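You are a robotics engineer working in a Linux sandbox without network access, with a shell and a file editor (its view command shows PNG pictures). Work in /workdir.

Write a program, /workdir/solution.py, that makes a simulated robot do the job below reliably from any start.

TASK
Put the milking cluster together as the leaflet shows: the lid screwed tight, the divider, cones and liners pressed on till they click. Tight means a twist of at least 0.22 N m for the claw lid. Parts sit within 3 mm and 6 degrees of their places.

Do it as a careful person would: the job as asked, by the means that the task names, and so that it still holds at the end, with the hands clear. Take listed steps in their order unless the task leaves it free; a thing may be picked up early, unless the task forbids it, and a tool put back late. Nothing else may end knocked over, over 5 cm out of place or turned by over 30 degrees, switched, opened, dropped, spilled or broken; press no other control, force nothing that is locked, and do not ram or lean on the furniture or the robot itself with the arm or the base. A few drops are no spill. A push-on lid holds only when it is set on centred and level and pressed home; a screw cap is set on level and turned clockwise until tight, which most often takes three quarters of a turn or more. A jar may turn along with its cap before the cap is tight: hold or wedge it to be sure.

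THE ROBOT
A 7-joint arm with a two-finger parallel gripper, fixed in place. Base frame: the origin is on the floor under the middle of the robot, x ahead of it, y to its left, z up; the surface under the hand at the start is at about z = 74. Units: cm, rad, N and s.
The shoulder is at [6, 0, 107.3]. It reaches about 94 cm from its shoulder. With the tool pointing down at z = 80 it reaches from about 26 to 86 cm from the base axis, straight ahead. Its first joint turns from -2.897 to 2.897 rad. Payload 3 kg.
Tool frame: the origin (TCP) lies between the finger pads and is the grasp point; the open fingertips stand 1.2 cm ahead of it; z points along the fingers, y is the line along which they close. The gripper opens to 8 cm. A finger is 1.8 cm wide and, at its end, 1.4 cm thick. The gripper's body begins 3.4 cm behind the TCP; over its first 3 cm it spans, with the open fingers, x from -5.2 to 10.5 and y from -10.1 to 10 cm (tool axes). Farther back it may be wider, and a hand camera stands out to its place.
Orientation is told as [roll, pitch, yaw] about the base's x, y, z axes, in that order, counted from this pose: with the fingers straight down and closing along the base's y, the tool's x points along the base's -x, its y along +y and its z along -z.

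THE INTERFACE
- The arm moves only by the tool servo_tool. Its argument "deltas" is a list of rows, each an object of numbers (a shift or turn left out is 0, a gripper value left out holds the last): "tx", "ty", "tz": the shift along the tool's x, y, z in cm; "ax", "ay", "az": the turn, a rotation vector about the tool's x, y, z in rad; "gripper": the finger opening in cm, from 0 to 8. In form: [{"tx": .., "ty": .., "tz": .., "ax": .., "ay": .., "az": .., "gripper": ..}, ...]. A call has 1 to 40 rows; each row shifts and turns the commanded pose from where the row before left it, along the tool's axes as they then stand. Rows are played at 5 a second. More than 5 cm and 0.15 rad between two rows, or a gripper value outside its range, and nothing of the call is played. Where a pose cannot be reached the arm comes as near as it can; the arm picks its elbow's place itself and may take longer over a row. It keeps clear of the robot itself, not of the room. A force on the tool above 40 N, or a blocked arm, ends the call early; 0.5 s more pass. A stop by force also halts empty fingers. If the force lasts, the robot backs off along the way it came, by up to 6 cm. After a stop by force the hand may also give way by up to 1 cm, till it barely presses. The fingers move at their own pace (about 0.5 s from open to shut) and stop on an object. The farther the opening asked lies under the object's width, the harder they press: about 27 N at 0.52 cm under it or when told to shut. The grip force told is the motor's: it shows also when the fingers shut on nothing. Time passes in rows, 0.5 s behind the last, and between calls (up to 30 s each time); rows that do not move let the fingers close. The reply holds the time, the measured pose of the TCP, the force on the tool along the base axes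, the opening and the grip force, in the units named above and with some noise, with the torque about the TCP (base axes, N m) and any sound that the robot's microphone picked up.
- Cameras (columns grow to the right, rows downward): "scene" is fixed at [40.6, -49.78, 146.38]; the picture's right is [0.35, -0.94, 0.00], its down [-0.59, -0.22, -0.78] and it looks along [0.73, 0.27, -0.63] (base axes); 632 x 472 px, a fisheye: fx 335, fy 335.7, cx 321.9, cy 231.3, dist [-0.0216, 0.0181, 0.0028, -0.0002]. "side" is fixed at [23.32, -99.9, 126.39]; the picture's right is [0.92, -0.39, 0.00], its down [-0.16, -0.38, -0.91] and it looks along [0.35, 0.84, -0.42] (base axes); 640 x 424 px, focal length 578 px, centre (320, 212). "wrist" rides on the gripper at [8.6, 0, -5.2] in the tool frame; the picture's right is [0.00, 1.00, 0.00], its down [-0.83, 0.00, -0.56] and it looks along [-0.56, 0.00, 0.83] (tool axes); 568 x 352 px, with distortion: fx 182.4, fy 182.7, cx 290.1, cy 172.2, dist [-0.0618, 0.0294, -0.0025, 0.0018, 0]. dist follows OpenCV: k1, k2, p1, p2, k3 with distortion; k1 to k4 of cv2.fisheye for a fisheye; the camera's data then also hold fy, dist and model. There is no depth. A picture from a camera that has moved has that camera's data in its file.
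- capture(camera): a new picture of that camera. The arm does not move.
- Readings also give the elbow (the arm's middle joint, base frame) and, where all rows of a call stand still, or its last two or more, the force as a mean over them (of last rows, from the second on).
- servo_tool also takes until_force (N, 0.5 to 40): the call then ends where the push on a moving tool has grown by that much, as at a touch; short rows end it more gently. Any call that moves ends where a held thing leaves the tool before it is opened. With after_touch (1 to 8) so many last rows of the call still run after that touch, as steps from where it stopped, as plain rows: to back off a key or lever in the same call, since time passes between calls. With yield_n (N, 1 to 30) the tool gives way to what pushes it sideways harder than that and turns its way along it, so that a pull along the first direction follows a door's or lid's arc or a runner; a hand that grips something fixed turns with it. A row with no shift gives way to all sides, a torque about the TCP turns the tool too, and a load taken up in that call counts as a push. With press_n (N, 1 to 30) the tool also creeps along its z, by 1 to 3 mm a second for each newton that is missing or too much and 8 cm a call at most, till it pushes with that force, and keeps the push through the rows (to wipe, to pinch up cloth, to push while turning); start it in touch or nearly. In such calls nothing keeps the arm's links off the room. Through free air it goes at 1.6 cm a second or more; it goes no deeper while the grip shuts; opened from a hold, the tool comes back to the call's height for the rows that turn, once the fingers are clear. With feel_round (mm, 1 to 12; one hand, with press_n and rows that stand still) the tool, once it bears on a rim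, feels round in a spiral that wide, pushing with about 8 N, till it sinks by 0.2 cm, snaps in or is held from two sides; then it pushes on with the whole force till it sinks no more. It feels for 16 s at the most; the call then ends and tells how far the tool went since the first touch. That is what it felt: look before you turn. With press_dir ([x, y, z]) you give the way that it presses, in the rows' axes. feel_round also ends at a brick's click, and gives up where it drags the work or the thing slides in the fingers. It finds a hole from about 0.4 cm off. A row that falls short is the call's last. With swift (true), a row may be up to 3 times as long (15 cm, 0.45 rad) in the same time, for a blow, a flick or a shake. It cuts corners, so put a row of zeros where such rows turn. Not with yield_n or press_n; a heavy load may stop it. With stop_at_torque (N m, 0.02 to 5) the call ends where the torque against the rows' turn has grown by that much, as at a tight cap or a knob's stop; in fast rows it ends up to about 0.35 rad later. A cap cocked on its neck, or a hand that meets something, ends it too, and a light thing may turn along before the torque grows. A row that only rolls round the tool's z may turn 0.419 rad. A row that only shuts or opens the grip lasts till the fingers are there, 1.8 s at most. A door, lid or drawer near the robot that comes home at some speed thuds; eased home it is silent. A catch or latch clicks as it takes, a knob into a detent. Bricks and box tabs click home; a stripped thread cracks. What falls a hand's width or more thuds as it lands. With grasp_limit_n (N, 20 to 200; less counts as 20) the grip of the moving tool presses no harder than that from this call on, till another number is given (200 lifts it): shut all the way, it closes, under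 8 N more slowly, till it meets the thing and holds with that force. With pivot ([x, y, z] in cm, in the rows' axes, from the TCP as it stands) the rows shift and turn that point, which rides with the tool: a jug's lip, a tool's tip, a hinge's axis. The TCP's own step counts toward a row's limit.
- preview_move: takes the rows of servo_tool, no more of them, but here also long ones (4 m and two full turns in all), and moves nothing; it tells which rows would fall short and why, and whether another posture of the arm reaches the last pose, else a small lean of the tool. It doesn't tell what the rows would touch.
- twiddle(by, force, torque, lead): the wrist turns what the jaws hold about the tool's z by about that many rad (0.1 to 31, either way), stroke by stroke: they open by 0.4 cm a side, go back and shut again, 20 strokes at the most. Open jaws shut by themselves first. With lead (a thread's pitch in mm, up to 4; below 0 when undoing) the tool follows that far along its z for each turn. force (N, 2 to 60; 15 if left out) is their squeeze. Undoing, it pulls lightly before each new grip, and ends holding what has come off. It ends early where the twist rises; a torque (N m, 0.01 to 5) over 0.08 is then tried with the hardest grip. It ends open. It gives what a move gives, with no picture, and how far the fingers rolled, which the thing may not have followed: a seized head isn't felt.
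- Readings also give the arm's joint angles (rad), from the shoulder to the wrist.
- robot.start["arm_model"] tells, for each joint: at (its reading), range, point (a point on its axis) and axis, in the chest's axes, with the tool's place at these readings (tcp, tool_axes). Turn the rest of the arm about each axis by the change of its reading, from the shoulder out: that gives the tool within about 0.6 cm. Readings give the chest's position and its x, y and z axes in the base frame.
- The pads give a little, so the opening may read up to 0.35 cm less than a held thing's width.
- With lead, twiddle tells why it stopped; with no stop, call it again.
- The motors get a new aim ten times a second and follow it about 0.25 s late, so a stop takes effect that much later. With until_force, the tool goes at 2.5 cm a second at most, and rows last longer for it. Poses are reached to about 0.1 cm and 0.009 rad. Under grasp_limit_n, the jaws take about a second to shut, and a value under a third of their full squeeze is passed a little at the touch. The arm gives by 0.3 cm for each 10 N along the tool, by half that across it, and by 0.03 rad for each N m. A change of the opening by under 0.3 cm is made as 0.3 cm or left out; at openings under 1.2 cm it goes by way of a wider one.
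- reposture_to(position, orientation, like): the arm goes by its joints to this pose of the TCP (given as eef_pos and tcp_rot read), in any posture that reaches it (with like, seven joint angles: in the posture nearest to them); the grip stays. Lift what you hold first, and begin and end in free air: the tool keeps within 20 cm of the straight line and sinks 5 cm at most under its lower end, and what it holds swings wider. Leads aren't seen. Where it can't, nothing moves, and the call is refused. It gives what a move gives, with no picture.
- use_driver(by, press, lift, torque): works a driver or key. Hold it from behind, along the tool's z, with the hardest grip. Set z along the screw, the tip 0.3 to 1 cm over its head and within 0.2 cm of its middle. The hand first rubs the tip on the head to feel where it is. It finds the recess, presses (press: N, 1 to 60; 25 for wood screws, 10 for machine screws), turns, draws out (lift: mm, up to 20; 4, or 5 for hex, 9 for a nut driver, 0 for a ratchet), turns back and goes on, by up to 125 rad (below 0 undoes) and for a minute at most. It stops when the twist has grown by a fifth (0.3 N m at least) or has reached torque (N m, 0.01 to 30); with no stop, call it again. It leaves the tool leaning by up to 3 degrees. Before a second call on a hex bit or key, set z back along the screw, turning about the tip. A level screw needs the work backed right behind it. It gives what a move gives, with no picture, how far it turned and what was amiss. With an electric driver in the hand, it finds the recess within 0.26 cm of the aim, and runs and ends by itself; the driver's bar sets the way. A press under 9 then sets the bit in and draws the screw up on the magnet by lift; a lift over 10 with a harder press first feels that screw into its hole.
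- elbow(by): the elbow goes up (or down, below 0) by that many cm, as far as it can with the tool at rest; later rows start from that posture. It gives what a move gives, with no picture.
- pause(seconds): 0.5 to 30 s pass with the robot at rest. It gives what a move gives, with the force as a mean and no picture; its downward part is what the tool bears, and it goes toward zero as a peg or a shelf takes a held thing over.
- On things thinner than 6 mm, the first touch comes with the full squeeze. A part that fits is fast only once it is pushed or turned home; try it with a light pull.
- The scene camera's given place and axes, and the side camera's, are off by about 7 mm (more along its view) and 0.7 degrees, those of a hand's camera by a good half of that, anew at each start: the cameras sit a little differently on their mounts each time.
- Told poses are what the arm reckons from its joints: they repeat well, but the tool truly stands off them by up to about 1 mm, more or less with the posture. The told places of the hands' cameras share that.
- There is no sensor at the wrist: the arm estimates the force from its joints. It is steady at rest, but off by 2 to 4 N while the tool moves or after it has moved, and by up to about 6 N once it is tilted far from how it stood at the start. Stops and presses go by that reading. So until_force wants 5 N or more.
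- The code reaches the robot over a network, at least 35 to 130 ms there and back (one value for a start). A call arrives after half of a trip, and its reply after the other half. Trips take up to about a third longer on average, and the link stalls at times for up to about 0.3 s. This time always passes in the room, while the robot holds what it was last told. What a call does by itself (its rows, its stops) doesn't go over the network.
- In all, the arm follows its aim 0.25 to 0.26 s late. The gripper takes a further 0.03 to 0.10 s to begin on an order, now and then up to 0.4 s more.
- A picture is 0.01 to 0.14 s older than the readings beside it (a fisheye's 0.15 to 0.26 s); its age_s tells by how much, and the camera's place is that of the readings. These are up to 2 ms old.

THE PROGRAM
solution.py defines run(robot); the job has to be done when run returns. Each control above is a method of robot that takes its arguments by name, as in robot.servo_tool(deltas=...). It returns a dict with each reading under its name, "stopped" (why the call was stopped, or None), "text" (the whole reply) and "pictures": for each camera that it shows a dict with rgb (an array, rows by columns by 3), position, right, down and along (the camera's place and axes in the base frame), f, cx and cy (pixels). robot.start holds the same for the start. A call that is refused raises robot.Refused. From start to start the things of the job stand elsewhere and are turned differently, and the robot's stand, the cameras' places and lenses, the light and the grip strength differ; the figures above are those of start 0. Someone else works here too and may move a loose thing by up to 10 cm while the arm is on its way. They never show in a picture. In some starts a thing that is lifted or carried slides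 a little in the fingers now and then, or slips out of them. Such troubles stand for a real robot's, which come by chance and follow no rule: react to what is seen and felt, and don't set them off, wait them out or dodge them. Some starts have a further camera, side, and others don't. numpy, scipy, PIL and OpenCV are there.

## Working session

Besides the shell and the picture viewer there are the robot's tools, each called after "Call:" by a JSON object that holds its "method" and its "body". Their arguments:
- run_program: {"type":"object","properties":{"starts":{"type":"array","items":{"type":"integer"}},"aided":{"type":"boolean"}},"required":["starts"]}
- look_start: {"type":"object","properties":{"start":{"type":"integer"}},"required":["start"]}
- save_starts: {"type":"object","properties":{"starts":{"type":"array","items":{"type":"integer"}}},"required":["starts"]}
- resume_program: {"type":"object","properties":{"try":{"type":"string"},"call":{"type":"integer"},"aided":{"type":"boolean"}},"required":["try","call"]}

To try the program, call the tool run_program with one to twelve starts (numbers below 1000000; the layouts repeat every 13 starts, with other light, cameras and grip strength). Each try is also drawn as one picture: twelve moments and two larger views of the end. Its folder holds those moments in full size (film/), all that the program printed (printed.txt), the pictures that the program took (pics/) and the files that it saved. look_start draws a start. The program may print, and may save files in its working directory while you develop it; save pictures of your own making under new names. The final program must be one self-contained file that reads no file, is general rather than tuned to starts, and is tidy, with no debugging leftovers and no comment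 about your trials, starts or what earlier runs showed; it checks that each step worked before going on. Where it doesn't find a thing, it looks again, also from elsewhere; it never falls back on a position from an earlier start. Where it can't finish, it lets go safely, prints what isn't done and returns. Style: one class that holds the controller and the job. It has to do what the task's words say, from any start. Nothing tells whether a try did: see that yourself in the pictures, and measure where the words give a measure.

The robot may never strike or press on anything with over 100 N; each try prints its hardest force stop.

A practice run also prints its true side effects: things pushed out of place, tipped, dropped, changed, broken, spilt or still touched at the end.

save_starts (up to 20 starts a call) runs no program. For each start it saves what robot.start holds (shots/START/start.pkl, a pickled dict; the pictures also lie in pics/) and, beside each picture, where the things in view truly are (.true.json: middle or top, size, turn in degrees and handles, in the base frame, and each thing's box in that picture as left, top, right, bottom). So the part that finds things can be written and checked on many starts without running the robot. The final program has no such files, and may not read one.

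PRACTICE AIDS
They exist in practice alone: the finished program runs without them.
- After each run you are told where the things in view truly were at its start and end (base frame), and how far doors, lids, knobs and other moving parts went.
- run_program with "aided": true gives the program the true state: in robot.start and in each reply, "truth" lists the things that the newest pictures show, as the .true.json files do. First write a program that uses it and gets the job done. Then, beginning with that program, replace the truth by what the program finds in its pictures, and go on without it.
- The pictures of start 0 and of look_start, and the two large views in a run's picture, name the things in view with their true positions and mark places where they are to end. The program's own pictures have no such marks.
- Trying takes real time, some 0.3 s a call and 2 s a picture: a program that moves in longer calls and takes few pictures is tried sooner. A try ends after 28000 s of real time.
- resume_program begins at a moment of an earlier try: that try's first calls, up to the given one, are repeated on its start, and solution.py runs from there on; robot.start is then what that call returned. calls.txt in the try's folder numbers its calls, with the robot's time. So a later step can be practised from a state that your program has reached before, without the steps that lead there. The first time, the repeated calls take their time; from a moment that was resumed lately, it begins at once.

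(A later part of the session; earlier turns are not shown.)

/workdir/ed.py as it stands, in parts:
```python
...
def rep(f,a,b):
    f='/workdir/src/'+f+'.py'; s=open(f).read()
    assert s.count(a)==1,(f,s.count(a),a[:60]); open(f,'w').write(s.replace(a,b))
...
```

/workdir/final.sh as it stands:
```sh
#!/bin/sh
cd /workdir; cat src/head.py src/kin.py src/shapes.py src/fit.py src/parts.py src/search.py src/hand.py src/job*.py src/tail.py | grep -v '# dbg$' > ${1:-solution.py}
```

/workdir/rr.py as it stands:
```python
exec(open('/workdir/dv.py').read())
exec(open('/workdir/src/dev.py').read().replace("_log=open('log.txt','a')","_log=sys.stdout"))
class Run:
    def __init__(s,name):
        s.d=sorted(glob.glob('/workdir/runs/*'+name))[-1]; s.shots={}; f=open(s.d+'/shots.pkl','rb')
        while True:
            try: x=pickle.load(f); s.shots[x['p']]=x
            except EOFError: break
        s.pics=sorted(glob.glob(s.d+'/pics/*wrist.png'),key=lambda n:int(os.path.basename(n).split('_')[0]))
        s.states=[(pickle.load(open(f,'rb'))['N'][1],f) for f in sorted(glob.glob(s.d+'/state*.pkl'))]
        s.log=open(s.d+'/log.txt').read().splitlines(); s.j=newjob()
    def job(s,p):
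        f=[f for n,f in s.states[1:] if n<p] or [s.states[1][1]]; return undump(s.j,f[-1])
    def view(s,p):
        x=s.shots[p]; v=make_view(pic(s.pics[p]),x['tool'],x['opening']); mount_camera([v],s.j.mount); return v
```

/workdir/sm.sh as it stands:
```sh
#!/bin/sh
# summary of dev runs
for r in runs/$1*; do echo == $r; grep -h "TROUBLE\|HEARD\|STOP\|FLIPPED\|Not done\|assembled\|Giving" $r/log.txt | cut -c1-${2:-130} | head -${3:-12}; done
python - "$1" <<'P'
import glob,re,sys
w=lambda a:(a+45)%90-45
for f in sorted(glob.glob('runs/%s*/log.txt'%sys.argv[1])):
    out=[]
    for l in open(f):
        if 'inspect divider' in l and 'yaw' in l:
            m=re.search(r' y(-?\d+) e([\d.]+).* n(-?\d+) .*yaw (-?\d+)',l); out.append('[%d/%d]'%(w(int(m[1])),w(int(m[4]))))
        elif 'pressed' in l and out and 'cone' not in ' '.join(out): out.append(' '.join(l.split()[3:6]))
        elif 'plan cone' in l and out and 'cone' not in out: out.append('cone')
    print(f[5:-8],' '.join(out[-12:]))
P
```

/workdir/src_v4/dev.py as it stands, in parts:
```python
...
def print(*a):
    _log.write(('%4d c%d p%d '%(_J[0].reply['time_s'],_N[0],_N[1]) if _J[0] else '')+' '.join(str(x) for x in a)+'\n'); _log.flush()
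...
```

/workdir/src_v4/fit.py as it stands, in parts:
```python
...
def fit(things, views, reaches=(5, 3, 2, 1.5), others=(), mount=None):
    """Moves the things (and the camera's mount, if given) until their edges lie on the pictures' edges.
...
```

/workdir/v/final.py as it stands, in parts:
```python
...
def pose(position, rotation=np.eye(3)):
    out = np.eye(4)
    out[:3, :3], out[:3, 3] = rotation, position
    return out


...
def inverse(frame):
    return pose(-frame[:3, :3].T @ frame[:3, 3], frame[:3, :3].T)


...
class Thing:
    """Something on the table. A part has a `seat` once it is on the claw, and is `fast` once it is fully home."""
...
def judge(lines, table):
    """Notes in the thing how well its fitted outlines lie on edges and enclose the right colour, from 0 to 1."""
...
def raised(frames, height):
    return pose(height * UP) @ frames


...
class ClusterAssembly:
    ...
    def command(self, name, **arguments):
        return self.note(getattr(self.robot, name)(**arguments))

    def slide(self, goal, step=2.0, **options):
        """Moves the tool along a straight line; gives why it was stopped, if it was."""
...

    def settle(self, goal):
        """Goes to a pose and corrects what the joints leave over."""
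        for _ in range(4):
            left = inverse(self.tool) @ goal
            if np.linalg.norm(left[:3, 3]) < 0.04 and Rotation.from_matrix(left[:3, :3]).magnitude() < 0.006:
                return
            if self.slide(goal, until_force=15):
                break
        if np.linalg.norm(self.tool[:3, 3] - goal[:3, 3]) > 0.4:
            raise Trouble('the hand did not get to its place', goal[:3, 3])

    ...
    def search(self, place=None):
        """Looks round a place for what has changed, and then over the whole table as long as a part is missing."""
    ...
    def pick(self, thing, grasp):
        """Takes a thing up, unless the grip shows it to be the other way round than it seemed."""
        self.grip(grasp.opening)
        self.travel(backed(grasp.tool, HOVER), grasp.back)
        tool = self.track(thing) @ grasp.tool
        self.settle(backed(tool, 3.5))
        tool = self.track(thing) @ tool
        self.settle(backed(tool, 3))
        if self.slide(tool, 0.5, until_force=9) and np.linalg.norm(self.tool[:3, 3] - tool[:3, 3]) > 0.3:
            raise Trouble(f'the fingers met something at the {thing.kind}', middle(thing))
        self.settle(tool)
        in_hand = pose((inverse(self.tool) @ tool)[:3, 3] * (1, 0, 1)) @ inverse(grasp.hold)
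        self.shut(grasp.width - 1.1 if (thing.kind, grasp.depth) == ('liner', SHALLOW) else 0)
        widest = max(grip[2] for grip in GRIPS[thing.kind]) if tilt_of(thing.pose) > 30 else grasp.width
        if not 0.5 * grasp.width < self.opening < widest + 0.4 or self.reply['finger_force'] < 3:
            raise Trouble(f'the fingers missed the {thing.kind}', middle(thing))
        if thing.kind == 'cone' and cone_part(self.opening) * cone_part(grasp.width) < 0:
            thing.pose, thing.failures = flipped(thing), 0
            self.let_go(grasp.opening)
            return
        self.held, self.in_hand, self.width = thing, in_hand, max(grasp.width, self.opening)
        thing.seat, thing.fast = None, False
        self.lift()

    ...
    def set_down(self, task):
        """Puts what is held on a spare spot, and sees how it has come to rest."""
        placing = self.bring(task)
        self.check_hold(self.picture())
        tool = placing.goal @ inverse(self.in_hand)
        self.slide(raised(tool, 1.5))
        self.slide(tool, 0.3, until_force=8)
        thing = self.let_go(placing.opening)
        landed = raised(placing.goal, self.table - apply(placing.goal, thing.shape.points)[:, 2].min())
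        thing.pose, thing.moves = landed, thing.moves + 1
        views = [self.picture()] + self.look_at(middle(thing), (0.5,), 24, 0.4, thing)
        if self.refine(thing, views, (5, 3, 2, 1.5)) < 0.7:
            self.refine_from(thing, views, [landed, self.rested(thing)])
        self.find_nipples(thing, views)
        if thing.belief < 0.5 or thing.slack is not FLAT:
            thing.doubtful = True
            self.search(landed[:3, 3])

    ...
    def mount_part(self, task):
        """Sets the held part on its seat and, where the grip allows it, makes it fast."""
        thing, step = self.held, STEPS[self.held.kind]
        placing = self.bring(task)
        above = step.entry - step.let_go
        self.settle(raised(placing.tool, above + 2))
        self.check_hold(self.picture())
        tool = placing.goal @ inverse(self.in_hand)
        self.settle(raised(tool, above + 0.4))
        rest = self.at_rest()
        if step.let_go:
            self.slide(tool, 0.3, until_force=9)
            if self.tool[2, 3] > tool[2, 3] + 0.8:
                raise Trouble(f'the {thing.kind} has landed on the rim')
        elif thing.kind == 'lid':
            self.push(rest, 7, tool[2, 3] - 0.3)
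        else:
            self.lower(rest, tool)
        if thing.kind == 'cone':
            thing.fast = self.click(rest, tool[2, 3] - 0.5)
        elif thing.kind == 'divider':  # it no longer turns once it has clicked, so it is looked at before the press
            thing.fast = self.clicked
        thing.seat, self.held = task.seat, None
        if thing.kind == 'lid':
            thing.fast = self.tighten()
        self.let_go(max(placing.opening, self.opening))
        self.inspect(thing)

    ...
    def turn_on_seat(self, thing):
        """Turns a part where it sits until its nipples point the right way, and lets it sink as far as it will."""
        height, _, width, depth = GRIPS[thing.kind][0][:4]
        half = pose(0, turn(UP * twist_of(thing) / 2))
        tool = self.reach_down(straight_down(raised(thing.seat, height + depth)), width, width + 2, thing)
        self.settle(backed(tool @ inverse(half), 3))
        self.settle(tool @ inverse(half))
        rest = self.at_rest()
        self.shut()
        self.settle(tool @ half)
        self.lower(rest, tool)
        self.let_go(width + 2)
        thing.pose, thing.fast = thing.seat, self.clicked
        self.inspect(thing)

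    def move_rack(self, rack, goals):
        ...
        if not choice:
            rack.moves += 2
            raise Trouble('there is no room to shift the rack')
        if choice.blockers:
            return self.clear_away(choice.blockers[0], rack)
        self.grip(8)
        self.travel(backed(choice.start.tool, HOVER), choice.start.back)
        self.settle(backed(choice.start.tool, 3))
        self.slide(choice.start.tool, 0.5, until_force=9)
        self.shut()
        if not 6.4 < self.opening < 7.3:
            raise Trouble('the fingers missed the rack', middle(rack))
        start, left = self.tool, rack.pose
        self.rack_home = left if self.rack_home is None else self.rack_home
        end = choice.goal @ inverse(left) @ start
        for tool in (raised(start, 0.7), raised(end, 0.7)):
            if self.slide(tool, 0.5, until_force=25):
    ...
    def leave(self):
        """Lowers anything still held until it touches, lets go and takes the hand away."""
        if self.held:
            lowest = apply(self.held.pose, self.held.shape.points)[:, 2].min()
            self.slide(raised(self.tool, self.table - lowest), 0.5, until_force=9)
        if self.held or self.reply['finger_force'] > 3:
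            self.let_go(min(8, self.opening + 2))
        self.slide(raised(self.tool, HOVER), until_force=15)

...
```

```bash
cd /workdir; cat > t18.py <<'EOF'
exec(open('rr.py').read())
import re
for name in sys.argv[2:]:
    R=Run(name)
    for l in R.log:
        if ' hold '+sys.argv[1] in l and 'true' in l:
            p=int(l.split()[2][1:]); j=R.job(p); v=R.view(p); x=R.shots[p]
            z=float(re.search(r'true-est \[(.*?)\]',l)[1].split()[2])
            view=Record(**{**vars(v),'camera':inverse(v.tool)@v.camera}); o=[]
            for sag in (0,1,2):
                seen=Thing(x['held'],j.shapes[x['held']],pose(-sag*v.tool[2,:3])@x['in_hand'])
                seen.slack=np.array([1,0.02,1,0.02,0.3,0.02])
                judge(fit([seen],[view],(12,8,5,3,2,1.5)),j.table_colour)
                o.append('e%.2f z%+.1f'%(seen.edges,((seen.pose-x['in_hand'])[:3,3]@v.tool[2,:3])))
            print(name,p,'true z%+.1f'%z,' | '.join(o))
EOF
python t18.py shell 040_start107 040_start111 040_start112 033_start58 035_start105 040_start109 2>&1 | cut -c1-150
```

```text
040_start107 70 true z+0.1 e0.64 z+0.2 | e0.36 z-1.0 | e0.23 z-1.3
040_start107 91 true z-0.0 e0.65 z+0.0 | e0.42 z-1.2 | e0.37 z-1.4
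040_start107 112 true z-2.1 e0.39 z-0.5 | e0.31 z-1.3 | e0.51 z-1.9
040_start107 113 true z-2.0 e0.22 z+0.1 | e0.18 z-1.3 | e0.32 z-2.5
040_start107 133 true z+0.0 e0.69 z+0.0 | e0.27 z-1.3 | e0.33 z-1.3
040_start107 148 true z-0.0 e0.61 z-0.2 | e0.49 z-0.4 | e0.40 z-2.7
040_start111 65 true z-0.0 e0.64 z+0.1 | e0.37 z-1.5 | e0.37 z-1.9
040_start111 70 true z+0.0 e0.57 z-0.1 | e0.40 z-1.6 | e0.38 z-1.9
040_start111 109 true z+0.0 e0.67 z-0.0 | e0.40 z-1.6 | e0.36 z-2.0
040_start111 124 true z+0.0 e0.66 z-0.1 | e0.43 z-1.6 | e0.40 z-2.0
040_start111 183 true z+0.0 e0.67 z-0.0 | e0.45 z-1.3 | e0.40 z-2.0
040_start111 195 true z+0.0 e0.66 z-0.5 | e0.33 z-0.5 | e0.41 z-1.2
040_start111 200 true z+0.0 e0.51 z+0.1 | e0.34 z-1.4 | e0.35 z-2.1
040_start112 83 true z-0.0 e0.74 z+0.1 | e0.48 z-0.5 | e0.38 z-3.1
040_start112 95 true z+0.1 e0.81 z+0.0 | e0.48 z-1.3 | e0.39 z-2.1
040_start112 145 true z+0.0 e0.77 z+0.0 | e0.52 z-1.2 | e0.33 z-1.2
040_start112 154 true z+0.0 e0.74 z+0.0 | e0.52 z-0.3 | e0.44 z-2.1
033_start58 44 true z+0.0 e0.59 z-0.1 | e0.43 z-1.0 | e0.43 z-1.4
033_start58 82 true z-0.0 e0.74 z+0.1 | e0.48 z-1.0 | e0.47 z-2.2
033_start58 91 true z-0.0 e0.66 z-0.1 | e0.37 z-1.3 | e0.39 z-2.0
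033_start58 112 true z-0.1 e0.75 z-0.1 | e0.53 z-1.5 | e0.46 z-1.7
033_start58 151 true z+0.4 e0.49 z-0.2 | e0.53 z-2.8 | e0.58 z-3.2
033_start58 156 true z-0.0 e0.69 z-0.0 | e0.43 z-1.4 | e0.41 z-1.8
035_start105 75 true z-0.5 e0.75 z-0.1 | e0.48 z-1.4 | e0.50 z-1.6
035_start105 201 true z+0.0 e0.68 z+0.3 | e0.41 z-1.2 | e0.38 z-1.4
035_start105 210 true z+0.0 e0.49 z-0.1 | e0.35 z-1.2 | e0.20 z-1.3
035_start105 216 true z-0.0 e0.76 z+0.3 | e0.40 z-1.5 | e0.48 z-2.0
035_start105 225 true z+0.0 e0.43 z+0.7 | e0.30 z-0.9 | e0.42 z-1.1
040_start109 39 true z-0.0 e0.78 z+0.0 | e0.45 z-1.6 | e0.46 z-2.0
040_start109 82 true z-0.0 e0.78 z-0.1 | e0.54 z-0.8 | e0.45 z-2.1
040_start109 97 true z+0.0 e0.70 z-0.0 | e0.42 z-1.0 | e0.31 z-1.8
040_start109 106 true z-0.0 e0.78 z-0.0 | e0.62 z-0.3 | e0.47 z-1.8
040_start109 112 true z+0.0 e0.73 z-0.0 | e0.56 z-1.3 | e0.55 z-2.1
```

```bash
cd /workdir; cat > e5.py <<'EOF'
from ed import *
rep('job',"    def settle(self, goal):","    def settle(self, goal, step=2.0):")
rep('job',"self.slide(goal, until_force=15):","self.slide(goal, step, until_force=15):")
rep('job5',"self.settle(raised(tool, above + 0.4))","self.settle(raised(tool, above + 0.4), 0.25)")
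rep('job4',"if self.slide(tool, 0.5, until_force=9) and","if self.slide(tool, 0.3, until_force=9) and")
rep('job4',"self.slide(raised(tool, 1.5))","self.slide(raised(tool, 3))")
rep('job5',"        self.slide(tool, 0.5, until_force=9)\n        self.command('twiddle'","        self.settle(raised(tool, 2.5))\n        self.slide(tool, 0.3, until_force=9)\n        self.command('twiddle'")
rep('job5',"self.slide(choice.start.tool, 0.5, until_force=9)","self.slide(choice.start.tool, 0.3, until_force=9)")
rep('job5',"        self.settle(tool @ inverse(half))\n","        self.settle(tool @ inverse(half), 0.3)\n")
rep('job5',"self.table - lowest), 0.5, until_force=9)","self.table - lowest), 0.3, until_force=9)")
EOF
python e5.py; ./build.sh src/dev.py; ./final.sh v/final.py; python lint.py v/final.py | grep -v shadow; awk 'length>120' v/final.py
```

```text
unread fields {None}
```

Call:
{"method": "run_program", "body": {"starts": [114,115,116,117,118,119], "aided": true}}

```text
start 114: the program ran to its end; ended at 1829 s after 1276 calls; force stops 0; side effects: none; picture: runs/041_start114/film.png
truly, at the start (base frame, cm): valve ball middle [60.8, 46.4, 75.0], turned 60.0 degrees; claw seal middle [77.6, 45.3, 75.8], turned -87.0 degrees; teat cup shell middle [66.7, -25.0, 79.9], turned -74.0 degrees; teat cup shell middle [55.8, 2.5, 79.9], turned -68.0 degrees; teat cup shell middle [62.8, -35.0, 79.9], turned -43.0 degrees; teat cup shell middle [82.3, -45.9, 79.9], turned 9.0 degrees; claw lid middle [67.6, 15.7, 76.5], turned -172.0 degrees; air divider middle [80.4, 4.2, 75.1], turned 41.0 degrees; amber sight cone middle [51.7, 26.9, 76.1], turned -90.0 degrees; teat cup liner middle [62.1, -10.7, 76.1], turned -162.0 degrees; amber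 sight cone middle [44.8, 43.7, 76.1], turned -32.0 degrees; teat cup liner middle [65.6, -43.8, 76.1], turned 46.0 degrees; amber sight cone middle [66.1, 54.0, 76.1], turned -52.0 degrees; teat cup liner middle [54.0, -38.6, 76.1], turned -108.0 degrees; amber sight cone middle [63.5, 40.1, 76.1], turned -83.0 degrees; teat cup liner middle [55.8, -26.7, 76.1], turned 167.0 degrees
truly, at the end (base frame, cm): valve ball middle [67.1, 7.0, 77.2], turned 50.0 degrees; claw seal middle [67.0, 7.0, 78.7], turned -42.0 degrees; teat cup shell middle [72.9, 13.4, 86.4], turned -89.0 degrees; teat cup shell middle [72.8, 0.6, 86.4], turned -89.0 degrees; teat cup shell middle [60.0, 13.4, 86.4], turned -90.0 degrees; teat cup shell middle [60.0, 0.6, 86.4], turned -90.0 degrees; claw lid middle [67.0, 7.0, 80.9], turned -6.0 degrees; air divider middle [67.0, 7.0, 83.0], turned 0.0 degrees; amber sight cone middle [73.4, 13.4, 80.2], turned -89.0 degrees; teat cup liner middle [60.6, 0.6, 90.2], turned -136.0 degrees; amber sight cone middle [60.6, 13.4, 80.2], turned -50.0 degrees; teat cup liner middle [60.6, 13.4, 90.2], turned 147.0 degrees; amber sight cone middle [60.6, 0.6, 80.2], turned -59.0 degrees; teat cup liner middle [73.4, 0.6, 90.2], turned -88.0 degrees; amber sight cone middle [73.4, 0.6, 80.2], turned -141.0 degrees; teat cup liner middle [73.5, 13.4, 90.2], turned -134.0 degrees

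start 115: the program ran to its end; ended at 2771 s after 1737 calls; force stops 0; side effects: none; picture: runs/041_start115/film.png
truly, at the start (base frame, cm): valve ball middle [84.0, 38.1, 75.0], turned -167.0 degrees; claw seal middle [73.7, 30.0, 75.8], turned -90.0 degrees; teat cup shell middle [56.8, -14.2, 79.9], turned 116.0 degrees; teat cup shell middle [57.6, -37.0, 79.9], turned -53.0 degrees; teat cup shell middle [71.5, -62.9, 79.9], turned 177.0 degrees; teat cup shell middle [63.1, -49.9, 79.9], turned -170.0 degrees; claw lid middle [66.7, 12.2, 76.5], turned 51.0 degrees; air divider middle [57.8, 35.0, 75.1], turned -79.0 degrees; amber sight cone middle [81.4, 1.9, 76.1], turned -152.0 degrees; teat cup liner middle [75.2, -7.1, 76.6], turned 37.0 degrees; amber sight cone middle [70.6, 39.3, 76.1], turned -124.0 degrees; teat cup liner middle [53.0, -48.5, 76.1], turned 98.0 degrees; amber sight cone middle [58.9, 14.2, 76.1], turned -178.0 degrees; teat cup liner middle [76.1, -16.7, 76.3], turned -18.0 degrees; amber sight cone middle [56.9, -3.1, 76.1], turned 75.0 degrees; teat cup liner middle [70.3, -34.1, 76.3], turned 103.0 degrees
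truly, at the end (base frame, cm): valve ball middle [66.9, -7.9, 77.2], turned -21.0 degrees; claw seal middle [67.0, -8.0, 78.7], turned -105.0 degrees; teat cup shell middle [53.7, 36.0, 79.9], turned 176.0 degrees; teat cup shell middle [57.6, -37.0, 79.9], turned -53.0 degrees; teat cup shell middle [71.5, -62.9, 79.9], turned 177.0 degrees; teat cup shell middle [61.1, 15.4, 79.9], turned -86.0 degrees; claw lid middle [67.0, -8.0, 80.9], turned -143.0 degrees; air divider middle [67.0, -8.0, 83.0], turned -90.0 degrees; amber sight cone middle [73.4, -14.4, 80.2], turned -148.0 degrees; teat cup liner middle [53.6, 25.9, 76.1], turned -11.0 degrees; amber sight cone middle [60.6, -1.6, 80.2], turned 163.0 degrees; teat cup liner middle [52.8, -48.5, 76.1], turned 116.0 degrees; amber sight cone middle [64.2, 43.9, 75.7], turned -74.0 degrees; teat cup liner middle [53.4, -26.4, 76.1], turned -82.0 degrees; amber sight cone middle [73.4, -1.6, 80.2], turned 60.0 degrees; teat cup liner middle [66.0, -30.1, 76.1], turned 151.0 degrees

start 116: the program ran to its end; ended at 2895 s after 2007 calls; force stops 0; side effects: none; picture: runs/041_start116/film.png
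truly, at the start (base frame, cm): valve ball middle [58.4, 29.5, 75.0], turned 113.0 degrees; claw seal middle [68.2, 44.6, 75.8], turned -76.0 degrees; teat cup shell middle [51.3, -2.7, 79.9], turned -147.0 degrees; teat cup shell middle [45.2, -11.4, 79.9], turned 175.0 degrees; teat cup shell middle [64.0, -45.1, 79.9], turned -127.0 degrees; teat cup shell middle [67.1, -22.1, 79.9], turned -58.0 degrees; claw lid middle [61.4, 19.5, 76.0], turned 171.0 degrees; air divider middle [65.0, 10.2, 75.6], turned 132.0 degrees; amber sight cone middle [46.1, 41.7, 76.1], turned 72.0 degrees; teat cup liner middle [68.0, -32.5, 76.1], turned 50.0 degrees; amber sight cone middle [50.6, 16.4, 76.1], turned -85.0 degrees; teat cup liner middle [71.1, 0.8, 79.3], turned -158.0 degrees; amber sight cone middle [85.2, 30.4, 76.1], turned 28.0 degrees; teat cup liner middle [86.1, -35.2, 76.3], turned 150.0 degrees; amber sight cone middle [75.5, 17.0, 76.1], turned 117.0 degrees; teat cup liner middle [82.2, -48.8, 76.1], turned 16.0 degrees
truly, at the end (base frame, cm): valve ball middle [67.0, 2.0, 77.2], turned 103.0 degrees; claw seal middle [67.0, 2.0, 78.7], turned -145.0 degrees; teat cup shell middle [72.8, 8.4, 86.4], turned -90.0 degrees; teat cup shell middle [60.0, 8.4, 86.4], turned -87.0 degrees; teat cup shell middle [60.0, -4.5, 86.4], turned -87.0 degrees; teat cup shell middle [72.8, -4.4, 86.4], turned -91.0 degrees; claw lid middle [67.0, 2.0, 80.9], turned -13.0 degrees; air divider middle [67.0, 2.0, 83.0], turned 90.0 degrees; amber sight cone middle [60.6, 8.4, 80.2], turned 21.0 degrees; teat cup liner middle [73.4, 8.4, 90.2], turned -148.0 degrees; amber sight cone middle [60.6, -4.4, 80.2], turned 57.0 degrees; teat cup liner middle [73.4,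 -4.4, 90.2], turned -170.0 degrees; amber sight cone middle [73.4, -4.4, 80.2], turned 17.0 degrees; teat cup liner middle [60.6, -4.4, 90.2], turned -109.0 degrees; amber sight cone middle [73.4, 8.4, 80.2], turned 84.0 degrees; teat cup liner middle [60.6, 8.4, 90.2], turned -145.0 degrees

start 117: the program ran to its end; ended at 1902 s after 1378 calls; force stops 0; side effects: none; picture: runs/041_start117/film.png
truly, at the start (base frame, cm): valve ball middle [47.2, 1.0, 75.0], turned -31.0 degrees; claw seal middle [77.7, 34.6, 75.8], turned -91.0 degrees; teat cup shell middle [64.7, -39.8, 79.9], turned 9.0 degrees; teat cup shell middle [64.4, -27.7, 79.9], turned 6.0 degrees; teat cup shell middle [60.6, -56.7, 79.9], turned 172.0 degrees; teat cup shell middle [88.1, -41.4, 79.9], turned 78.0 degrees; claw lid middle [59.2, 8.3, 76.0], turned 28.0 degrees; air divider middle [65.9, -20.2, 75.1], turned 21.0 degrees; amber sight cone middle [59.8, 20.1, 76.1], turned -70.0 degrees; teat cup liner middle [88.4, -33.3, 76.2], turned 29.0 degrees; amber sight cone middle [78.3, 7.8, 76.1], turned -77.0 degrees; teat cup liner middle [60.4, -5.6, 79.3], turned 79.0 degrees; amber sight cone middle [87.6, 23.9, 76.1], turned -6.0 degrees; teat cup liner middle [51.8, -23.9, 76.1], turned 108.0 degrees; amber sight cone middle [63.7, 33.6, 76.1], turned -38.0 degrees; teat cup liner middle [51.4, -40.3, 76.1], turned -81.0 degrees
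truly, at the end (base frame, cm): valve ball middle [67.0, -7.9, 77.2], turned -76.0 degrees; claw seal middle [67.0, -8.0, 78.7], turned -161.0 degrees; teat cup shell middle [72.8, -14.5, 86.4], turned -91.0 degrees; teat cup shell middle [72.9, -1.7, 86.4], turned -88.0 degrees; teat cup shell middle [60.1, -1.6, 86.4], turned -89.0 degrees; teat cup shell middle [60.0, -14.4, 86.4], turned -89.0 degrees; claw lid middle [67.0, -8.0, 80.9], turned 169.0 degrees; air divider middle [67.0, -8.0, 83.0], turned 0.0 degrees; amber sight cone middle [73.4, -14.4, 80.2], turned -91.0 degrees; teat cup liner middle [73.4, -1.6, 90.2], turned -175.0 degrees; amber sight cone middle [73.4, -1.6, 80.2], turned -114.0 degrees; teat cup liner middle [60.6, -14.4, 90.2], turned 56.0 degrees; amber sight cone middle [60.6, -1.6, 80.2], turned -46.0 degrees; teat cup liner middle [73.4, -14.5, 90.2], turned -135.0 degrees; amber sight cone middle [60.6, -14.4, 80.2], turned -73.0 degrees; teat cup liner middle [60.6, -1.6, 90.2], turned -100.0 degrees

start 118: the program ran to its end; ended at 5899 s after 3867 calls; force stops 0; side effects: wj liner holder was pushed out of place; picture: runs/041_start118/film.png
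truly, at the start (base frame, cm): valve ball middle [59.7, 5.9, 75.0], turned -165.0 degrees; claw seal middle [78.0, 30.0, 75.8], turned -90.0 degrees; teat cup shell middle [78.3, -3.0, 79.9], turned 69.0 degrees; teat cup shell middle [46.6, -18.8, 79.9], turned -139.0 degrees; teat cup shell middle [67.5, -27.8, 79.9], turned -62.0 degrees; teat cup shell middle [57.6, -41.8, 79.9], turned 157.0 degrees; claw lid middle [92.0, 21.4, 76.0], turned -101.0 degrees; air divider middle [67.7, -14.0, 75.6], turned -45.0 degrees; amber sight cone middle [47.8, 22.2, 76.1], turned -16.0 degrees; teat cup liner middle [53.4, -3.9, 76.1], turned 93.0 degrees; amber sight cone middle [64.9, 20.9, 76.1], turned 88.0 degrees; teat cup liner middle [54.4, -17.3, 76.3], turned 75.0 degrees; amber sight cone middle [67.8, 12.5, 76.1], turned 119.0 degrees; teat cup liner middle [78.3, -14.3, 76.1], turned 114.0 degrees; amber sight cone middle [57.1, 22.7, 76.1], turned -120.0 degrees; teat cup liner middle [71.7, -55.4, 76.1], turned -165.0 degrees
truly, at the end (base frame, cm): valve ball middle [66.9, -8.0, 77.2], turned 11.0 degrees; claw seal middle [67.0, -8.0, 78.7], turned -165.0 degrees; teat cup shell middle [60.0, -1.6, 86.4], turned -89.0 degrees; teat cup shell middle [72.8, -14.4, 86.4], turned -88.0 degrees; teat cup shell middle [72.8, -1.6, 86.4], turned -86.0 degrees; teat cup shell middle [32.6, -39.5, 75.8], turned -1.0 degrees; claw lid middle [67.0, -8.0, 80.9], turned 110.0 degrees; air divider middle [67.0, -8.0, 83.0], turned 1.0 degrees; amber sight cone middle [60.6, -14.4, 80.2], turned -112.0 degrees; teat cup liner middle [53.4, -3.9, 76.1], turned 93.0 degrees; amber sight cone middle [73.4, -14.4, 80.2], turned 84.0 degrees; teat cup liner middle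 [69.9, -32.7, 76.1], turned 14.0 degrees; amber sight cone middle [73.4, -1.6, 80.2], turned 117.0 degrees; teat cup liner middle [59.9, 21.7, 76.1], turned 64.0 degrees; amber sight cone middle [60.6, -1.6, 80.2], turned -122.0 degrees; teat cup liner middle [71.6, -55.5, 76.1], turned -159.0 degrees

start 119: the program ran to its end; ended at 1626 s after 1189 calls; force stops 1, the hardest at 44 N; side effects: none; picture: runs/041_start119/film.png
truly, at the start (base frame, cm): valve ball middle [73.8, 47.9, 75.0], turned -179.0 degrees; claw seal middle [78.0, 40.0, 75.8], turned -90.0 degrees; teat cup shell middle [78.4, 2.0, 79.9], turned 64.0 degrees; teat cup shell middle [61.5, -17.3, 79.9], turned 5.0 degrees; teat cup shell middle [44.3, -5.1, 79.9], turned -72.0 degrees; teat cup shell middle [63.4, -33.5, 79.9], turned -160.0 degrees; claw lid middle [77.4, 12.0, 76.3], turned -132.0 degrees; air divider middle [66.5, 7.4, 75.6], turned -24.0 degrees; amber sight cone middle [48.5, 17.3, 76.1], turned -80.0 degrees; teat cup liner middle [69.0, -19.3, 76.1], turned -84.0 degrees; amber sight cone middle [51.2, 29.1, 76.1], turned -102.0 degrees; teat cup liner middle [55.3, 0.9, 76.1], turned 62.0 degrees; amber sight cone middle [52.4, 7.6, 76.1], turned -57.0 degrees; teat cup liner middle [51.2, -32.3, 76.1], turned 147.0 degrees; amber sight cone middle [57.5, 33.9, 76.1], turned 177.0 degrees; teat cup liner middle [82.0, -35.1, 76.3], turned 138.0 degrees
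truly, at the end (base frame, cm): valve ball middle [67.1, 1.9, 77.2], turned -111.0 degrees; claw seal middle [67.0, 2.0, 78.7], turned -104.0 degrees; teat cup shell middle [60.0, 8.4, 86.4], turned -88.0 degrees; teat cup shell middle [72.8, 8.4, 86.4], turned -88.0 degrees; teat cup shell middle [72.8, -4.3, 86.4], turned -89.0 degrees; teat cup shell middle [60.0, -4.4, 86.4], turned -92.0 degrees; claw lid middle [67.0, 2.0, 80.9], turned 53.0 degrees; air divider middle [67.0, 2.0, 83.0], turned 1.0 degrees; amber sight cone middle [73.4, -4.4, 80.2], turned -62.0 degrees; teat cup liner middle [60.6, 8.4, 90.2], turned -110.0 degrees; amber sight cone middle [60.6, 8.4, 80.2], turned -137.0 degrees; teat cup liner middle [73.4, 8.4, 90.2], turned -141.0 degrees; amber sight cone middle [73.4, 8.4, 80.2], turned -99.0 degrees; teat cup liner middle [73.4, -4.3, 90.2], turned 154.0 degrees; amber sight cone middle [60.6, -4.4, 80.2], turned 128.0 degrees; teat cup liner middle [60.6, -4.4, 90.2], turned -127.0 degrees
```

```bash
cd /workdir; ./sm.sh 041 165 26
```

```text
== runs/041_start114
 875 c596 p69 TROUBLE the shell slipped out [ 67.11 -24.73  74.  ] p [67.11, -24.73, 89.85] F [1.2, 1.3, -0.8] g 0.0/28.7 stopped in row 5: the held thing left the t
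1828 c1276 p147 The cluster is assembled.
== runs/041_start115
 964 c663 p77 TROUBLE the cone slipped out [60.71 -0.84 74.  ] p [60.71, -0.84, 89.84] F [0.0, 1.5, -0.4] g 0.0/27.2 the held thing left the tool; the commanded pose
1318 c883 p105 TROUBLE the liner slipped out [ 58.33 -29.56  74.  ] p [58.33, -29.56, 85.86] F [0.4, 1.9, -2.2] g 0.0/28.0 stopped in row 6: the held thing left the 
1656 c1099 p145 TROUBLE the cone slipped out [63.64 27.41 74.  ] p [63.64, 27.41, 86.0] F [0.2, 1.7, -1.4] g 0.0/27.8 stopped in row 8: the held thing left the tool;
1706 c1131 p151 TROUBLE the hand did not get to its place [65.15 45.77 80.14] p [65.39, 46.86, 84.14] F [-0.7, -0.4, 2.7] g 4.71/0.0 stopped in row 2: the force on t
1740 c1154 p155 TROUBLE the hand did not get to its place [65.13 45.78 80.14] p [65.28, 46.93, 84.15] F [-1.2, 2.7, 1.6] g 4.71/0.1 stopped in row 2: the force on th
1791 c1188 p161 TROUBLE the hand did not get to its place [65.14 45.78 80.14] p [65.32, 46.96, 84.05] F [-0.8, 1.2, -1.8] g 4.71/0.1 stopped in row 2: the force on t
1842 c1222 p167 TROUBLE the hand did not get to its place [65.14 45.8  80.13] p [65.32, 47.01, 84.17] F [-1.5, -0.8, 2.2] g 4.71/0.1 stopped in row 2: the force on t
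2046 c1363 p204 TROUBLE a cone is nowhere to be seen [66.96 -8.01 76.8 ] p [63.13, -9.93, 97.62] F [0.7, 2.1, 0.0] g 8.01/0.1   
2226 c1456 p227 TROUBLE the hand did not get to its place [65.14 45.8  80.13] p [65.31, 47.04, 84.05] F [-1.2, 2.0, 0.6] g 4.71/0.0 stopped in row 2: the force on th
2262 c1479 p231 TROUBLE the hand did not get to its place [65.13 45.81 80.13] p [65.3, 47.04, 84.08] F [-1.7, 1.4, -0.7] g 4.71/0.2 stopped in row 2: the force on th
2313 c1513 p237 TROUBLE the hand did not get to its place [65.15 45.78 80.13] p [65.22, 47.14, 84.05] F [-0.7, 2.9, -0.8] g 3.81/0.0 stopped in row 2: the force on t
2365 c1547 p243 TROUBLE the hand did not get to its place [65.59 45.32 80.19] p [65.98, 45.48, 81.33] F [-1.3, 0.1, 1.3] g 4.77/0.1 stopped in row 4: the force on th
2365 c1547 p243 Giving up: the hand did not get to its place.
2771 c1737 p288 Not done: 1 cone, 4 shell, 4 liner not properly in place.
== runs/041_start116
 807 c579 p71 TROUBLE the cone slipped out [59.08 13.48 74.  ] p [59.08, 13.48, 91.36] F [0.5, 0.3, -0.4] g 2.62/0.1   
 807 c580 p71   HEARD thud
 946 c680 p82 TROUBLE the cone slipped out [46.1  41.76 74.  ] p [46.1, 41.76, 84.27] F [0.6, 0.4, 0.5] g 0.0/28.7 stopped in row 6: the held thing left the tool; th
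1071 c764 p94 TROUBLE the cone slipped out [53.84 37.1  74.  ] p [53.84, 37.1, 85.89] F [-0.4, 1.3, -0.6] g 0.0/26.5 stopped in row 8: the held thing left the tool; 
1302 c922 p115   HEARD thud
1303 c922 p115 TROUBLE the cone slipped out [50.82 21.76 74.  ] p [50.82, 21.76, 90.13] F [-0.7, 1.8, 1.0] g 0.0/28.6 the held thing left the tool; the commanded pos
1648 c1133 p147   FLIPPED
2895 c2007 p244 The cluster is assembled.
== runs/041_start117
1274 c911 p105 TROUBLE the shell has moved [ 87.47 -41.24  79.9 ] p [82.31, -38.18, 89.67] F [1.3, 1.3, 0.7] g 6.3/0.0   
1901 c1378 p160 The cluster is assembled.
== runs/041_start118
1378 c1030 p121   HEARD thud
1379 c1030 p121 TROUBLE the shell slipped out [ 61.64 -29.99  74.  ] p [61.64, -29.99, 100.83] F [0.3, 2.5, -0.6] g 0.0/24.9 the held thing left the tool; the comman
2372 c1633 p249 TROUBLE there is no room to shift the rack None p [31.55, -39.24, 87.55] F [-0.2, -0.3, -1.3] g 7.98/0.0   
2558 c1773 p273 TROUBLE no shell can be taken [ 33.08 -39.58  76.13] p [72.8, -16.95, 97.74] F [-0.6, -1.6, -1.2] g 6.3/0.0   
2701 c1885 p296 TROUBLE no shell can be taken [ 33.06 -39.56  76.18] p [72.85, -16.96, 97.78] F [-0.9, 0.0, -2.5] g 8.0/0.1   
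3194 c2167 p362 TROUBLE a shell is nowhere to be seen [66.94 -8.02 76.8 ] p [72.81, -16.98, 97.71] F [1.9, -1.7, -1.9] g 8.0/0.0   
3618 c2419 p422 TROUBLE a shell is nowhere to be seen [66.94 -8.02 76.8 ] p [72.78, -16.88, 97.7] F [0.3, -0.3, -3.6] g 8.0/0.0   
3856 c2593 p462 TROUBLE no shell can be taken [ 33.05 -39.53  76.25] p [72.83, -16.95, 97.76] F [1.5, -1.0, -1.6] g 8.0/0.0   
4000 c2705 p485 TROUBLE no shell can be taken [ 33.08 -39.57  76.16] p [72.84, -16.95, 97.73] F [0.4, 1.2, -1.9] g 8.0/0.0   
4429 c2953 p545 TROUBLE a shell is nowhere to be seen [66.94 -8.02 76.8 ] p [72.79, -16.96, 97.74] F [-1.4, 1.1, -2.1] g 8.0/0.0   
4869 c3218 p608 TROUBLE a shell is nowhere to be seen [66.94 -8.02 76.8 ] p [72.79, -16.95, 97.8] F [-0.1, -0.3, -1.8] g 8.0/0.0   
5286 c3472 p669 TROUBLE a shell is nowhere to be seen [66.94 -8.02 76.8 ] p [72.87, -16.98, 97.81] F [-0.6, 0.9, -2.9] g 8.0/0.1   
5719 c3729 p731 TROUBLE no shell can be taken [ 33.05 -39.56  76.21] p [72.83, -16.91, 97.8] F [0.1, 1.1, -1.2] g 8.0/0.1   
5719 c3729 p731 Giving up: no shell can be taken.
5886 c3857 p751 TROUBLE there is no room to shift the rack None p [67.72, -32.65, 91.5] F [-0.5, 0.6, -1.6] g 8.0/0.0   
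5887 c3858 p751 TROUBLE there is no room to shift the rack None p [67.72, -32.65, 91.5] F [-0.5, 0.7, -1.3] g 8.0/0.0   
5888 c3859 p751 TROUBLE there is no room to shift the rack None p [67.72, -32.65, 91.5] F [-0.4, 0.7, -1.5] g 8.0/0.1   
5889 c3860 p751 TROUBLE there is no room to shift the rack None p [67.72, -32.65, 91.5] F [-0.5, 0.5, -1.5] g 8.0/0.1   
5890 c3861 p751 TROUBLE there is no room to shift the rack None p [67.72, -32.65, 91.5] F [-0.5, 0.6, -1.4] g 8.0/0.0   
5891 c3862 p751 TROUBLE there is no room to shift the rack None p [67.72, -32.65, 91.5] F [-0.6, 0.8, -1.5] g 8.0/0.0   
5892 c3863 p751 TROUBLE there is no room to shift the rack None p [67.72, -32.65, 91.5] F [-0.6, 0.6, -1.4] g 8.0/0.0   
5893 c3864 p751 TROUBLE there is no room to shift the rack None p [67.72, -32.65, 91.5] F [-0.4, 0.7, -1.5] g 8.0/0.0   
5894 c3865 p751 TROUBLE there is no room to shift the rack None p [67.72, -32.65, 91.5] F [-0.5, 0.8, -1.4] g 8.0/0.0   
5895 c3866 p751 TROUBLE there is no room to shift the rack None p [67.72, -32.65, 91.5] F [-0.5, 0.7, -1.5] g 8.0/0.1   
5895 c3866 p751 Giving up: there is no room to shift the rack.
5899 c3867 p751 Not done: 1 shell, 4 liner not properly in place.
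== runs/041_start119
 166 c107 p21   STOP servo_tool  at 44 N  [67.64, 2.89, 80.93] ['install', 'carry_out', 'mount_part', 'let_go']
1626 c1189 p126 The cluster is assembled.
041_start114 [-1/0] pressed 0.04 True [0/0] cone
041_start115 [7/7] [-1/0] pressed 0.03 True [-1/0] cone
041_start116 [15/15] [0/0] pressed 0.03 True [0/0] cone
041_start117 [0/0] pressed 0.05 True [1/0] cone
041_start118 [1/1] pressed 0.04 True [1/1] cone
041_start119 [0/1] pressed 0.08 True [1/1] cone
```

```bash
cd /workdir; grep -v "push\|shut\|on seat" runs/041_start115/log.txt | awk '$1>935 && $1<1800' | cut -c1-185 | head -70
```

```text
 940 c646 p76   track cone [58.91 14.22 76.15] t0 y-0 e0.72 c0.79 m1.02 shift 0.04 turn -0.0 | true-est [-0.01 -0.02 -0.05] tilt 0 yaw -178
 947 c652 p77   track cone [58.93 14.24 76.15] t0 y-0 e0.63 c0.38 m1.02 shift 0.02 turn 0.0 | true-est [-0.03 -0.04 -0.05] tilt 0 yaw -178
 960 c661 p77   gripped p [58.96, 14.23, 78.06] F [0.6, 0.3, -2.9] g 2.58/35.0  
 962 c662 p77   lifted [0. 0. 8.] p [58.93, 14.22, 86.0] F [-1.4, 2.1, -2.2] g 2.58/35.8  
 964 c663 p77 TROUBLE the cone slipped out [60.71 -0.84 74.  ] p [60.71, -0.84, 89.84] F [0.0, 1.5, -0.4] g 0.0/27.2 the held thing left the tool; the commanded pose is now the measured
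 980 c677 p80   found cone [76.87 -4.61 75.87] t105 y-23 e0.81 c0.94 m1.02
1002 c687 p82   confirm cone [76.66 -3.13 75.69] t75 y161 e0.10 c0.02 m0.11 | true-est [-3.26  1.53  4.51] tilt 0 yaw 60 [(106, 0.0), (0, 0.11), (75, 0.11), (105, 0.1), (180, 0.07)]
1002 c687 p82   found cone [ 75.13 -17.08  77.47] t104 y-59 e0.69 c0.90 m0.87
1029 c696 p84   confirm cone [ 73.94 -15.25  76.15] t0 y-9 e0.37 c0.38 m0.49 | true-est [-0.54  0.85  4.05] tilt 0 yaw -148 [(109, 0.06), (0, 0.49), (75, 0.29), (105, 0.16), (180, 0.18)
1029 c696 p84 plan cone [70.49 39.26 76.15] t0 y0 e0.87 c0.89 m1.23 seat cost 0.2 w2.7 d0.4 lean0 tilt0 []
1041 c702 p85   track cone [70.46 39.3  76.15] t0 y0 e0.69 c0.93 m1.23 shift 0.05 turn -0.0 | true-est [ 0.14  0.   -0.05] tilt 0 yaw -124
1049 c708 p86   track cone [70.42 39.32 76.15] t0 y0 e0.60 c0.85 m1.23 shift 0.04 turn 0.0 | true-est [ 0.18 -0.02 -0.05] tilt 0 yaw -124
1063 c719 p86   gripped p [70.47, 39.32, 77.94] F [-2.4, 1.8, -1.6] g 2.64/34.8  
1066 c720 p86   lifted [0. 0. 8.] p [70.47, 39.35, 85.89] F [-0.2, 2.7, -2.1] g 2.64/34.3  
1076 c728 p87   hold cone e0.78 [ 0.08  0.01 -0.  ] across 0.06 1.6 | true-est [-0.04  0.03  0.04] tilt 1 yaw 156
1096 c743 p87   lowered 0.11 p [60.68, -1.64, 82.05] F [-5.7, 3.4, 9.7] g 2.61/34.4   | true-est [-0.07 -0.06  0.04] tilt 0 yaw 159
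1105 c751 p88   inspect cone [60.63 -1.58 79.85] t4 y-0 e0.76 c0.28 m1.23 [ 0.07  0.03 -0.3 ] | true-est [-0.03 -0.02  0.35] tilt 0 yaw 163
1105 c751 p88 plan cone [ 73.94 -15.25  76.15] t0 y-9 e0.37 c0.38 m0.49 spare cost 7.5 w3.6 d0.3 lean-40 tilt40 ['rack']
1105 c751 p88 clear rack [ 77.96 -37.5   77.98] t0 y-0 e0.67 c0.67 m0.85
1105 c751 p88 clear shell [ 63.19 -50.47  79.9 ] t0 y98 e0.83 c0.83 m1.13 n41
1105 c751 p88 plan shell [ 63.19 -50.47  79.9 ] t0 y98 e0.83 c0.83 m1.13 n41 spare cost 0.1 w4.3 d0.0 lean0 tilt0 []
1114 c756 p89   track shell [ 63.2  -50.49  79.9 ] t0 y95 e0.84 c0.84 m1.13 n41 shift 0.03 turn -2.6 | true-est [-0.05  0.04  0.  ] tilt 0 yaw -170
1121 c762 p90   track shell [ 63.22 -50.49  79.9 ] t0 y95 e0.75 c0.75 m1.13 n41 shift 0.02 turn -0.1 | true-est [-0.07  0.04  0.  ] tilt 0 yaw -170
1135 c772 p90   gripped p [63.21, -50.47, 84.29] F [0.9, 3.5, -1.7] g 4.29/36.1  
1137 c773 p90   lifted [0. 0. 8.] p [63.11, -50.44, 92.26] F [-1.2, 2.8, -2.6] g 4.29/36.4  
1142 c778 p91   hold shell e0.73 [ 0.02  0.02 -0.05] across 0.02 0.5 | true-est [-0.03 -0.02  0.06] tilt 0 yaw -86
1155 c787 p93   set down shell [61.58 15.51 79.9 ] t0 y-177 e0.73 c0.73 m1.13 n7 | true-est [ 0.07 -0.08 -0.  ] tilt 0 yaw -86
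1155 c787 p93 plan cone [ 73.94 -15.25  76.15] t0 y-9 e0.37 c0.38 m0.49 spare cost 7.5 w3.6 d0.3 lean-40 tilt40 ['rack']
1155 c787 p93 clear rack [ 77.96 -37.5   77.98] t0 y-0 e0.67 c0.67 m0.85
1155 c787 p93 clear shell [ 63.54 -28.54  79.9 ] t0 y60 e0.76 c0.76 m1.11 n6
1155 c787 p93 plan shell [ 63.54 -28.54  79.9 ] t0 y60 e0.76 c0.76 m1.11 n6 spare cost 0.1 w4.3 d0.0 lean0 tilt0 []
1164 c791 p94   track shell [ 63.57 -28.51  79.9 ] t0 y61 e0.68 c0.68 m1.11 n6 shift 0.04 turn 1.3 | true-est [ 0.06 -0.07 -0.  ] tilt 0 yaw 150
1171 c796 p95   track shell [ 63.6 -28.5  79.9] t0 y64 e0.65 c0.65 m1.11 n6 shift 0.03 turn 2.5 | true-est [ 0.06 -0.1  -0.  ] tilt 0 yaw 150
1185 c807 p95   gripped p [63.66, -28.53, 84.27] F [-0.1, 1.4, -0.2] g 4.29/36.6  
1188 c808 p95   lifted [0. 0. 8.] p [63.59, -28.47, 92.21] F [-0.5, 2.0, -3.8] g 4.29/35.9  
1195 c813 p96   hold shell e0.74 [-0.01  0.03  0.03] across 0.03 0.4 | true-est [0.15 0.05 0.03] tilt 0 yaw 176
1208 c822 p98   set down shell [53.59 35.44 79.9 ] t0 y88 e0.86 c0.86 m1.11 n7 | true-est [ 0.1   0.01 -0.  ] tilt 0 yaw 176
1208 c822 p98 plan cone [ 73.94 -15.25  76.15] t0 y-9 e0.37 c0.38 m0.49 spare cost 8.2 w3.6 d0.3 lean-40 tilt40 ['rack']
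1208 c822 p98 clear rack [ 77.96 -37.5   77.98] t0 y-0 e0.67 c0.67 m0.85
1208 c822 p98 rack [ 77.96 -37.5   74.  ] [ 65.96 -37.49  74.  ]
1227 c832 p98   gripped p [77.94, -30.08, 82.05] F [-1.5, 2.4, -0.3] g 6.99/35.8  
1236 c835 p98   slid p [66.06, -29.85, 82.21] F [2.3, 4.5, -7.5] g 7.11/36.4  
1259 c852 p101   forget liner [ 68.77 -34.44  76.58] t77 y-149 e0.12 c0.01 m1.23
1259 c852 p101   found liner [ 62.28 -28.26  76.3 ] t82 y-138 e0.84 c0.97 m1.05
1279 c862 p103   confirm liner [ 62.25 -28.22  76.35] t82 y-138 e0.78 c0.98 m0.87 | true-est [ 0.05 -0.08 -0.05] tilt 81 yaw -85 [(82, 0.87), (82, 0.87), (0, 0.37), (180, 0.35)]
1279 c862 p103 clear liner [ 62.25 -28.22  76.35] t82 y-138 e0.78 c0.98 m0.87
1279 c862 p103 plan liner [ 62.25 -28.22  76.35] t82 y-138 e0.78 c0.98 m0.87 spare cost 6.4 w3.5 d3.1 lean-80 tilt30 []
1299 c870 p104   track liner [ 62.19 -28.23  76.35] t82 y-137 e0.81 c0.97 m0.87 shift 0.06 turn 0.1 | true-est [ 0.11 -0.07 -0.05] tilt 81 yaw -85
1304 c874 p105   track liner [ 62.14 -28.26  76.35] t82 y-137 e0.66 c0.97 m0.87 shift 0.06 turn -0.0 | true-est [ 0.16 -0.04 -0.05] tilt 81 yaw -85
1316 c882 p105   gripped p [58.32, -29.51, 79.56] F [0.2, 1.9, -2.0] g 1.77/28.4  
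1318 c883 p105 TROUBLE the liner slipped out [ 58.33 -29.56  74.  ] p [58.33, -29.56, 85.86] F [0.4, 1.9, -2.2] g 0.0/28.0 stopped in row 6: the held thing left the tool; the commanded 
1340 c900 p108   forget cone [ 73.81 -15.36  75.89] t14 y-8 e0.37 c0.00 m0.49
1340 c900 p108   found liner [ 63.32 -30.54  76.13] t77 y-156 e0.70 c0.98 m1.06
1340 c900 p108   found cone [ 77.73 -10.3   75.69] t75 y-138 e0.54 c0.50 m0.65
1372 c910 p110   confirm liner [ 63.35 -30.51  76.3 ] t81 y-156 e0.82 c0.98 m0.89 | true-est [0.05 0.01 0.  ] tilt 81 yaw 152 [(81, 0.89), (81, 0.89), (0, 0.36), (180, 0.39)]
1385 c920 p112   confirm cone [ 77.61 -11.5   75.69] t75 y1 e0.26 c0.01 m0.12 | true-est [-4.21 -2.9   4.51] tilt 0 yaw -148 [(105, 0.07), (0, 0.12), (75, 0.12), (105, 0.11), (180, 0.07
1385 c920 p112   found cone [ 77.22 -13.14  75.69] t75 y16 e0.72 c0.53 m0.72
1407 c930 p114   confirm cone [ 74.31 -14.62  75.86] t105 y-132 e0.25 c0.17 m0.27 | true-est [-0.91  0.22  4.34] tilt 0 yaw -148 [(75, 0.11), (0, 0.14), (75, 0.1), (105, 0.27), (180, 0.
1492 c992 p131   found cone [65.91 19.87 75.69] t75 y78 e0.79 c0.79 m1.07
1519 c1001 p133   confirm cone [65.92 19.9  75.69] t75 y79 e0.83 c0.80 m0.89 | true-est [-0.02  0.    0.01] tilt 75 yaw -171 [(75, 0.88), (0, 0.56), (75, 0.89), (105, 0.66), (180, 0.58)
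1519 c1001 p133 plan cone [65.92 19.9  75.69] t75 y79 e0.83 c0.80 m0.89 spare cost 5.9 w2.7 d0.4 lean24 tilt51 ['liner']
1519 c1001 p133 clear liner [59.73 25.61 76.13] t77 y24 e0.91 c0.97 m1.17
1519 c1001 p133 plan liner [59.73 25.61 76.13] t77 y24 e0.91 c0.97 m1.17 spare cost 3.4 w5.4 d0.7 lean-56 tilt35 []
1535 c1008 p134   track liner [59.68 25.58 76.13] t77 y23 e0.82 c0.98 m1.17 shift 0.05 turn -1.7 | true-est [ 0.12  0.02 -0.03] tilt 77 yaw 66
1542 c1014 p135   track liner [59.68 25.52 76.13] t77 y22 e0.84 c0.99 m1.17 shift 0.06 turn -0.5 | true-est [ 0.12  0.08 -0.03] tilt 77 yaw 66
1553 c1022 p135   gripped p [56.25, 24.43, 77.39] F [-1.8, 2.5, -1.3] g 3.57/34.0  
1557 c1025 p135   lifted [-1.73 -1.    8.  ] p [54.5, 23.39, 85.41] F [-1.1, 0.8, -2.8] g 3.54/34.4  
1563 c1030 p136   hold liner e0.72 [-0.49 -0.12 -1.4 ] across 1.44 8.7 | true-est [0.07 0.14 0.14] tilt 80 yaw -32
1563 c1030 p136   SLID
1575 c1039 p138   set down liner [53.5  25.9  76.13] t77 y30 e0.84 c0.96 m1.17 | true-est [ 0.1   0.   -0.03] tilt 77 yaw -11
```

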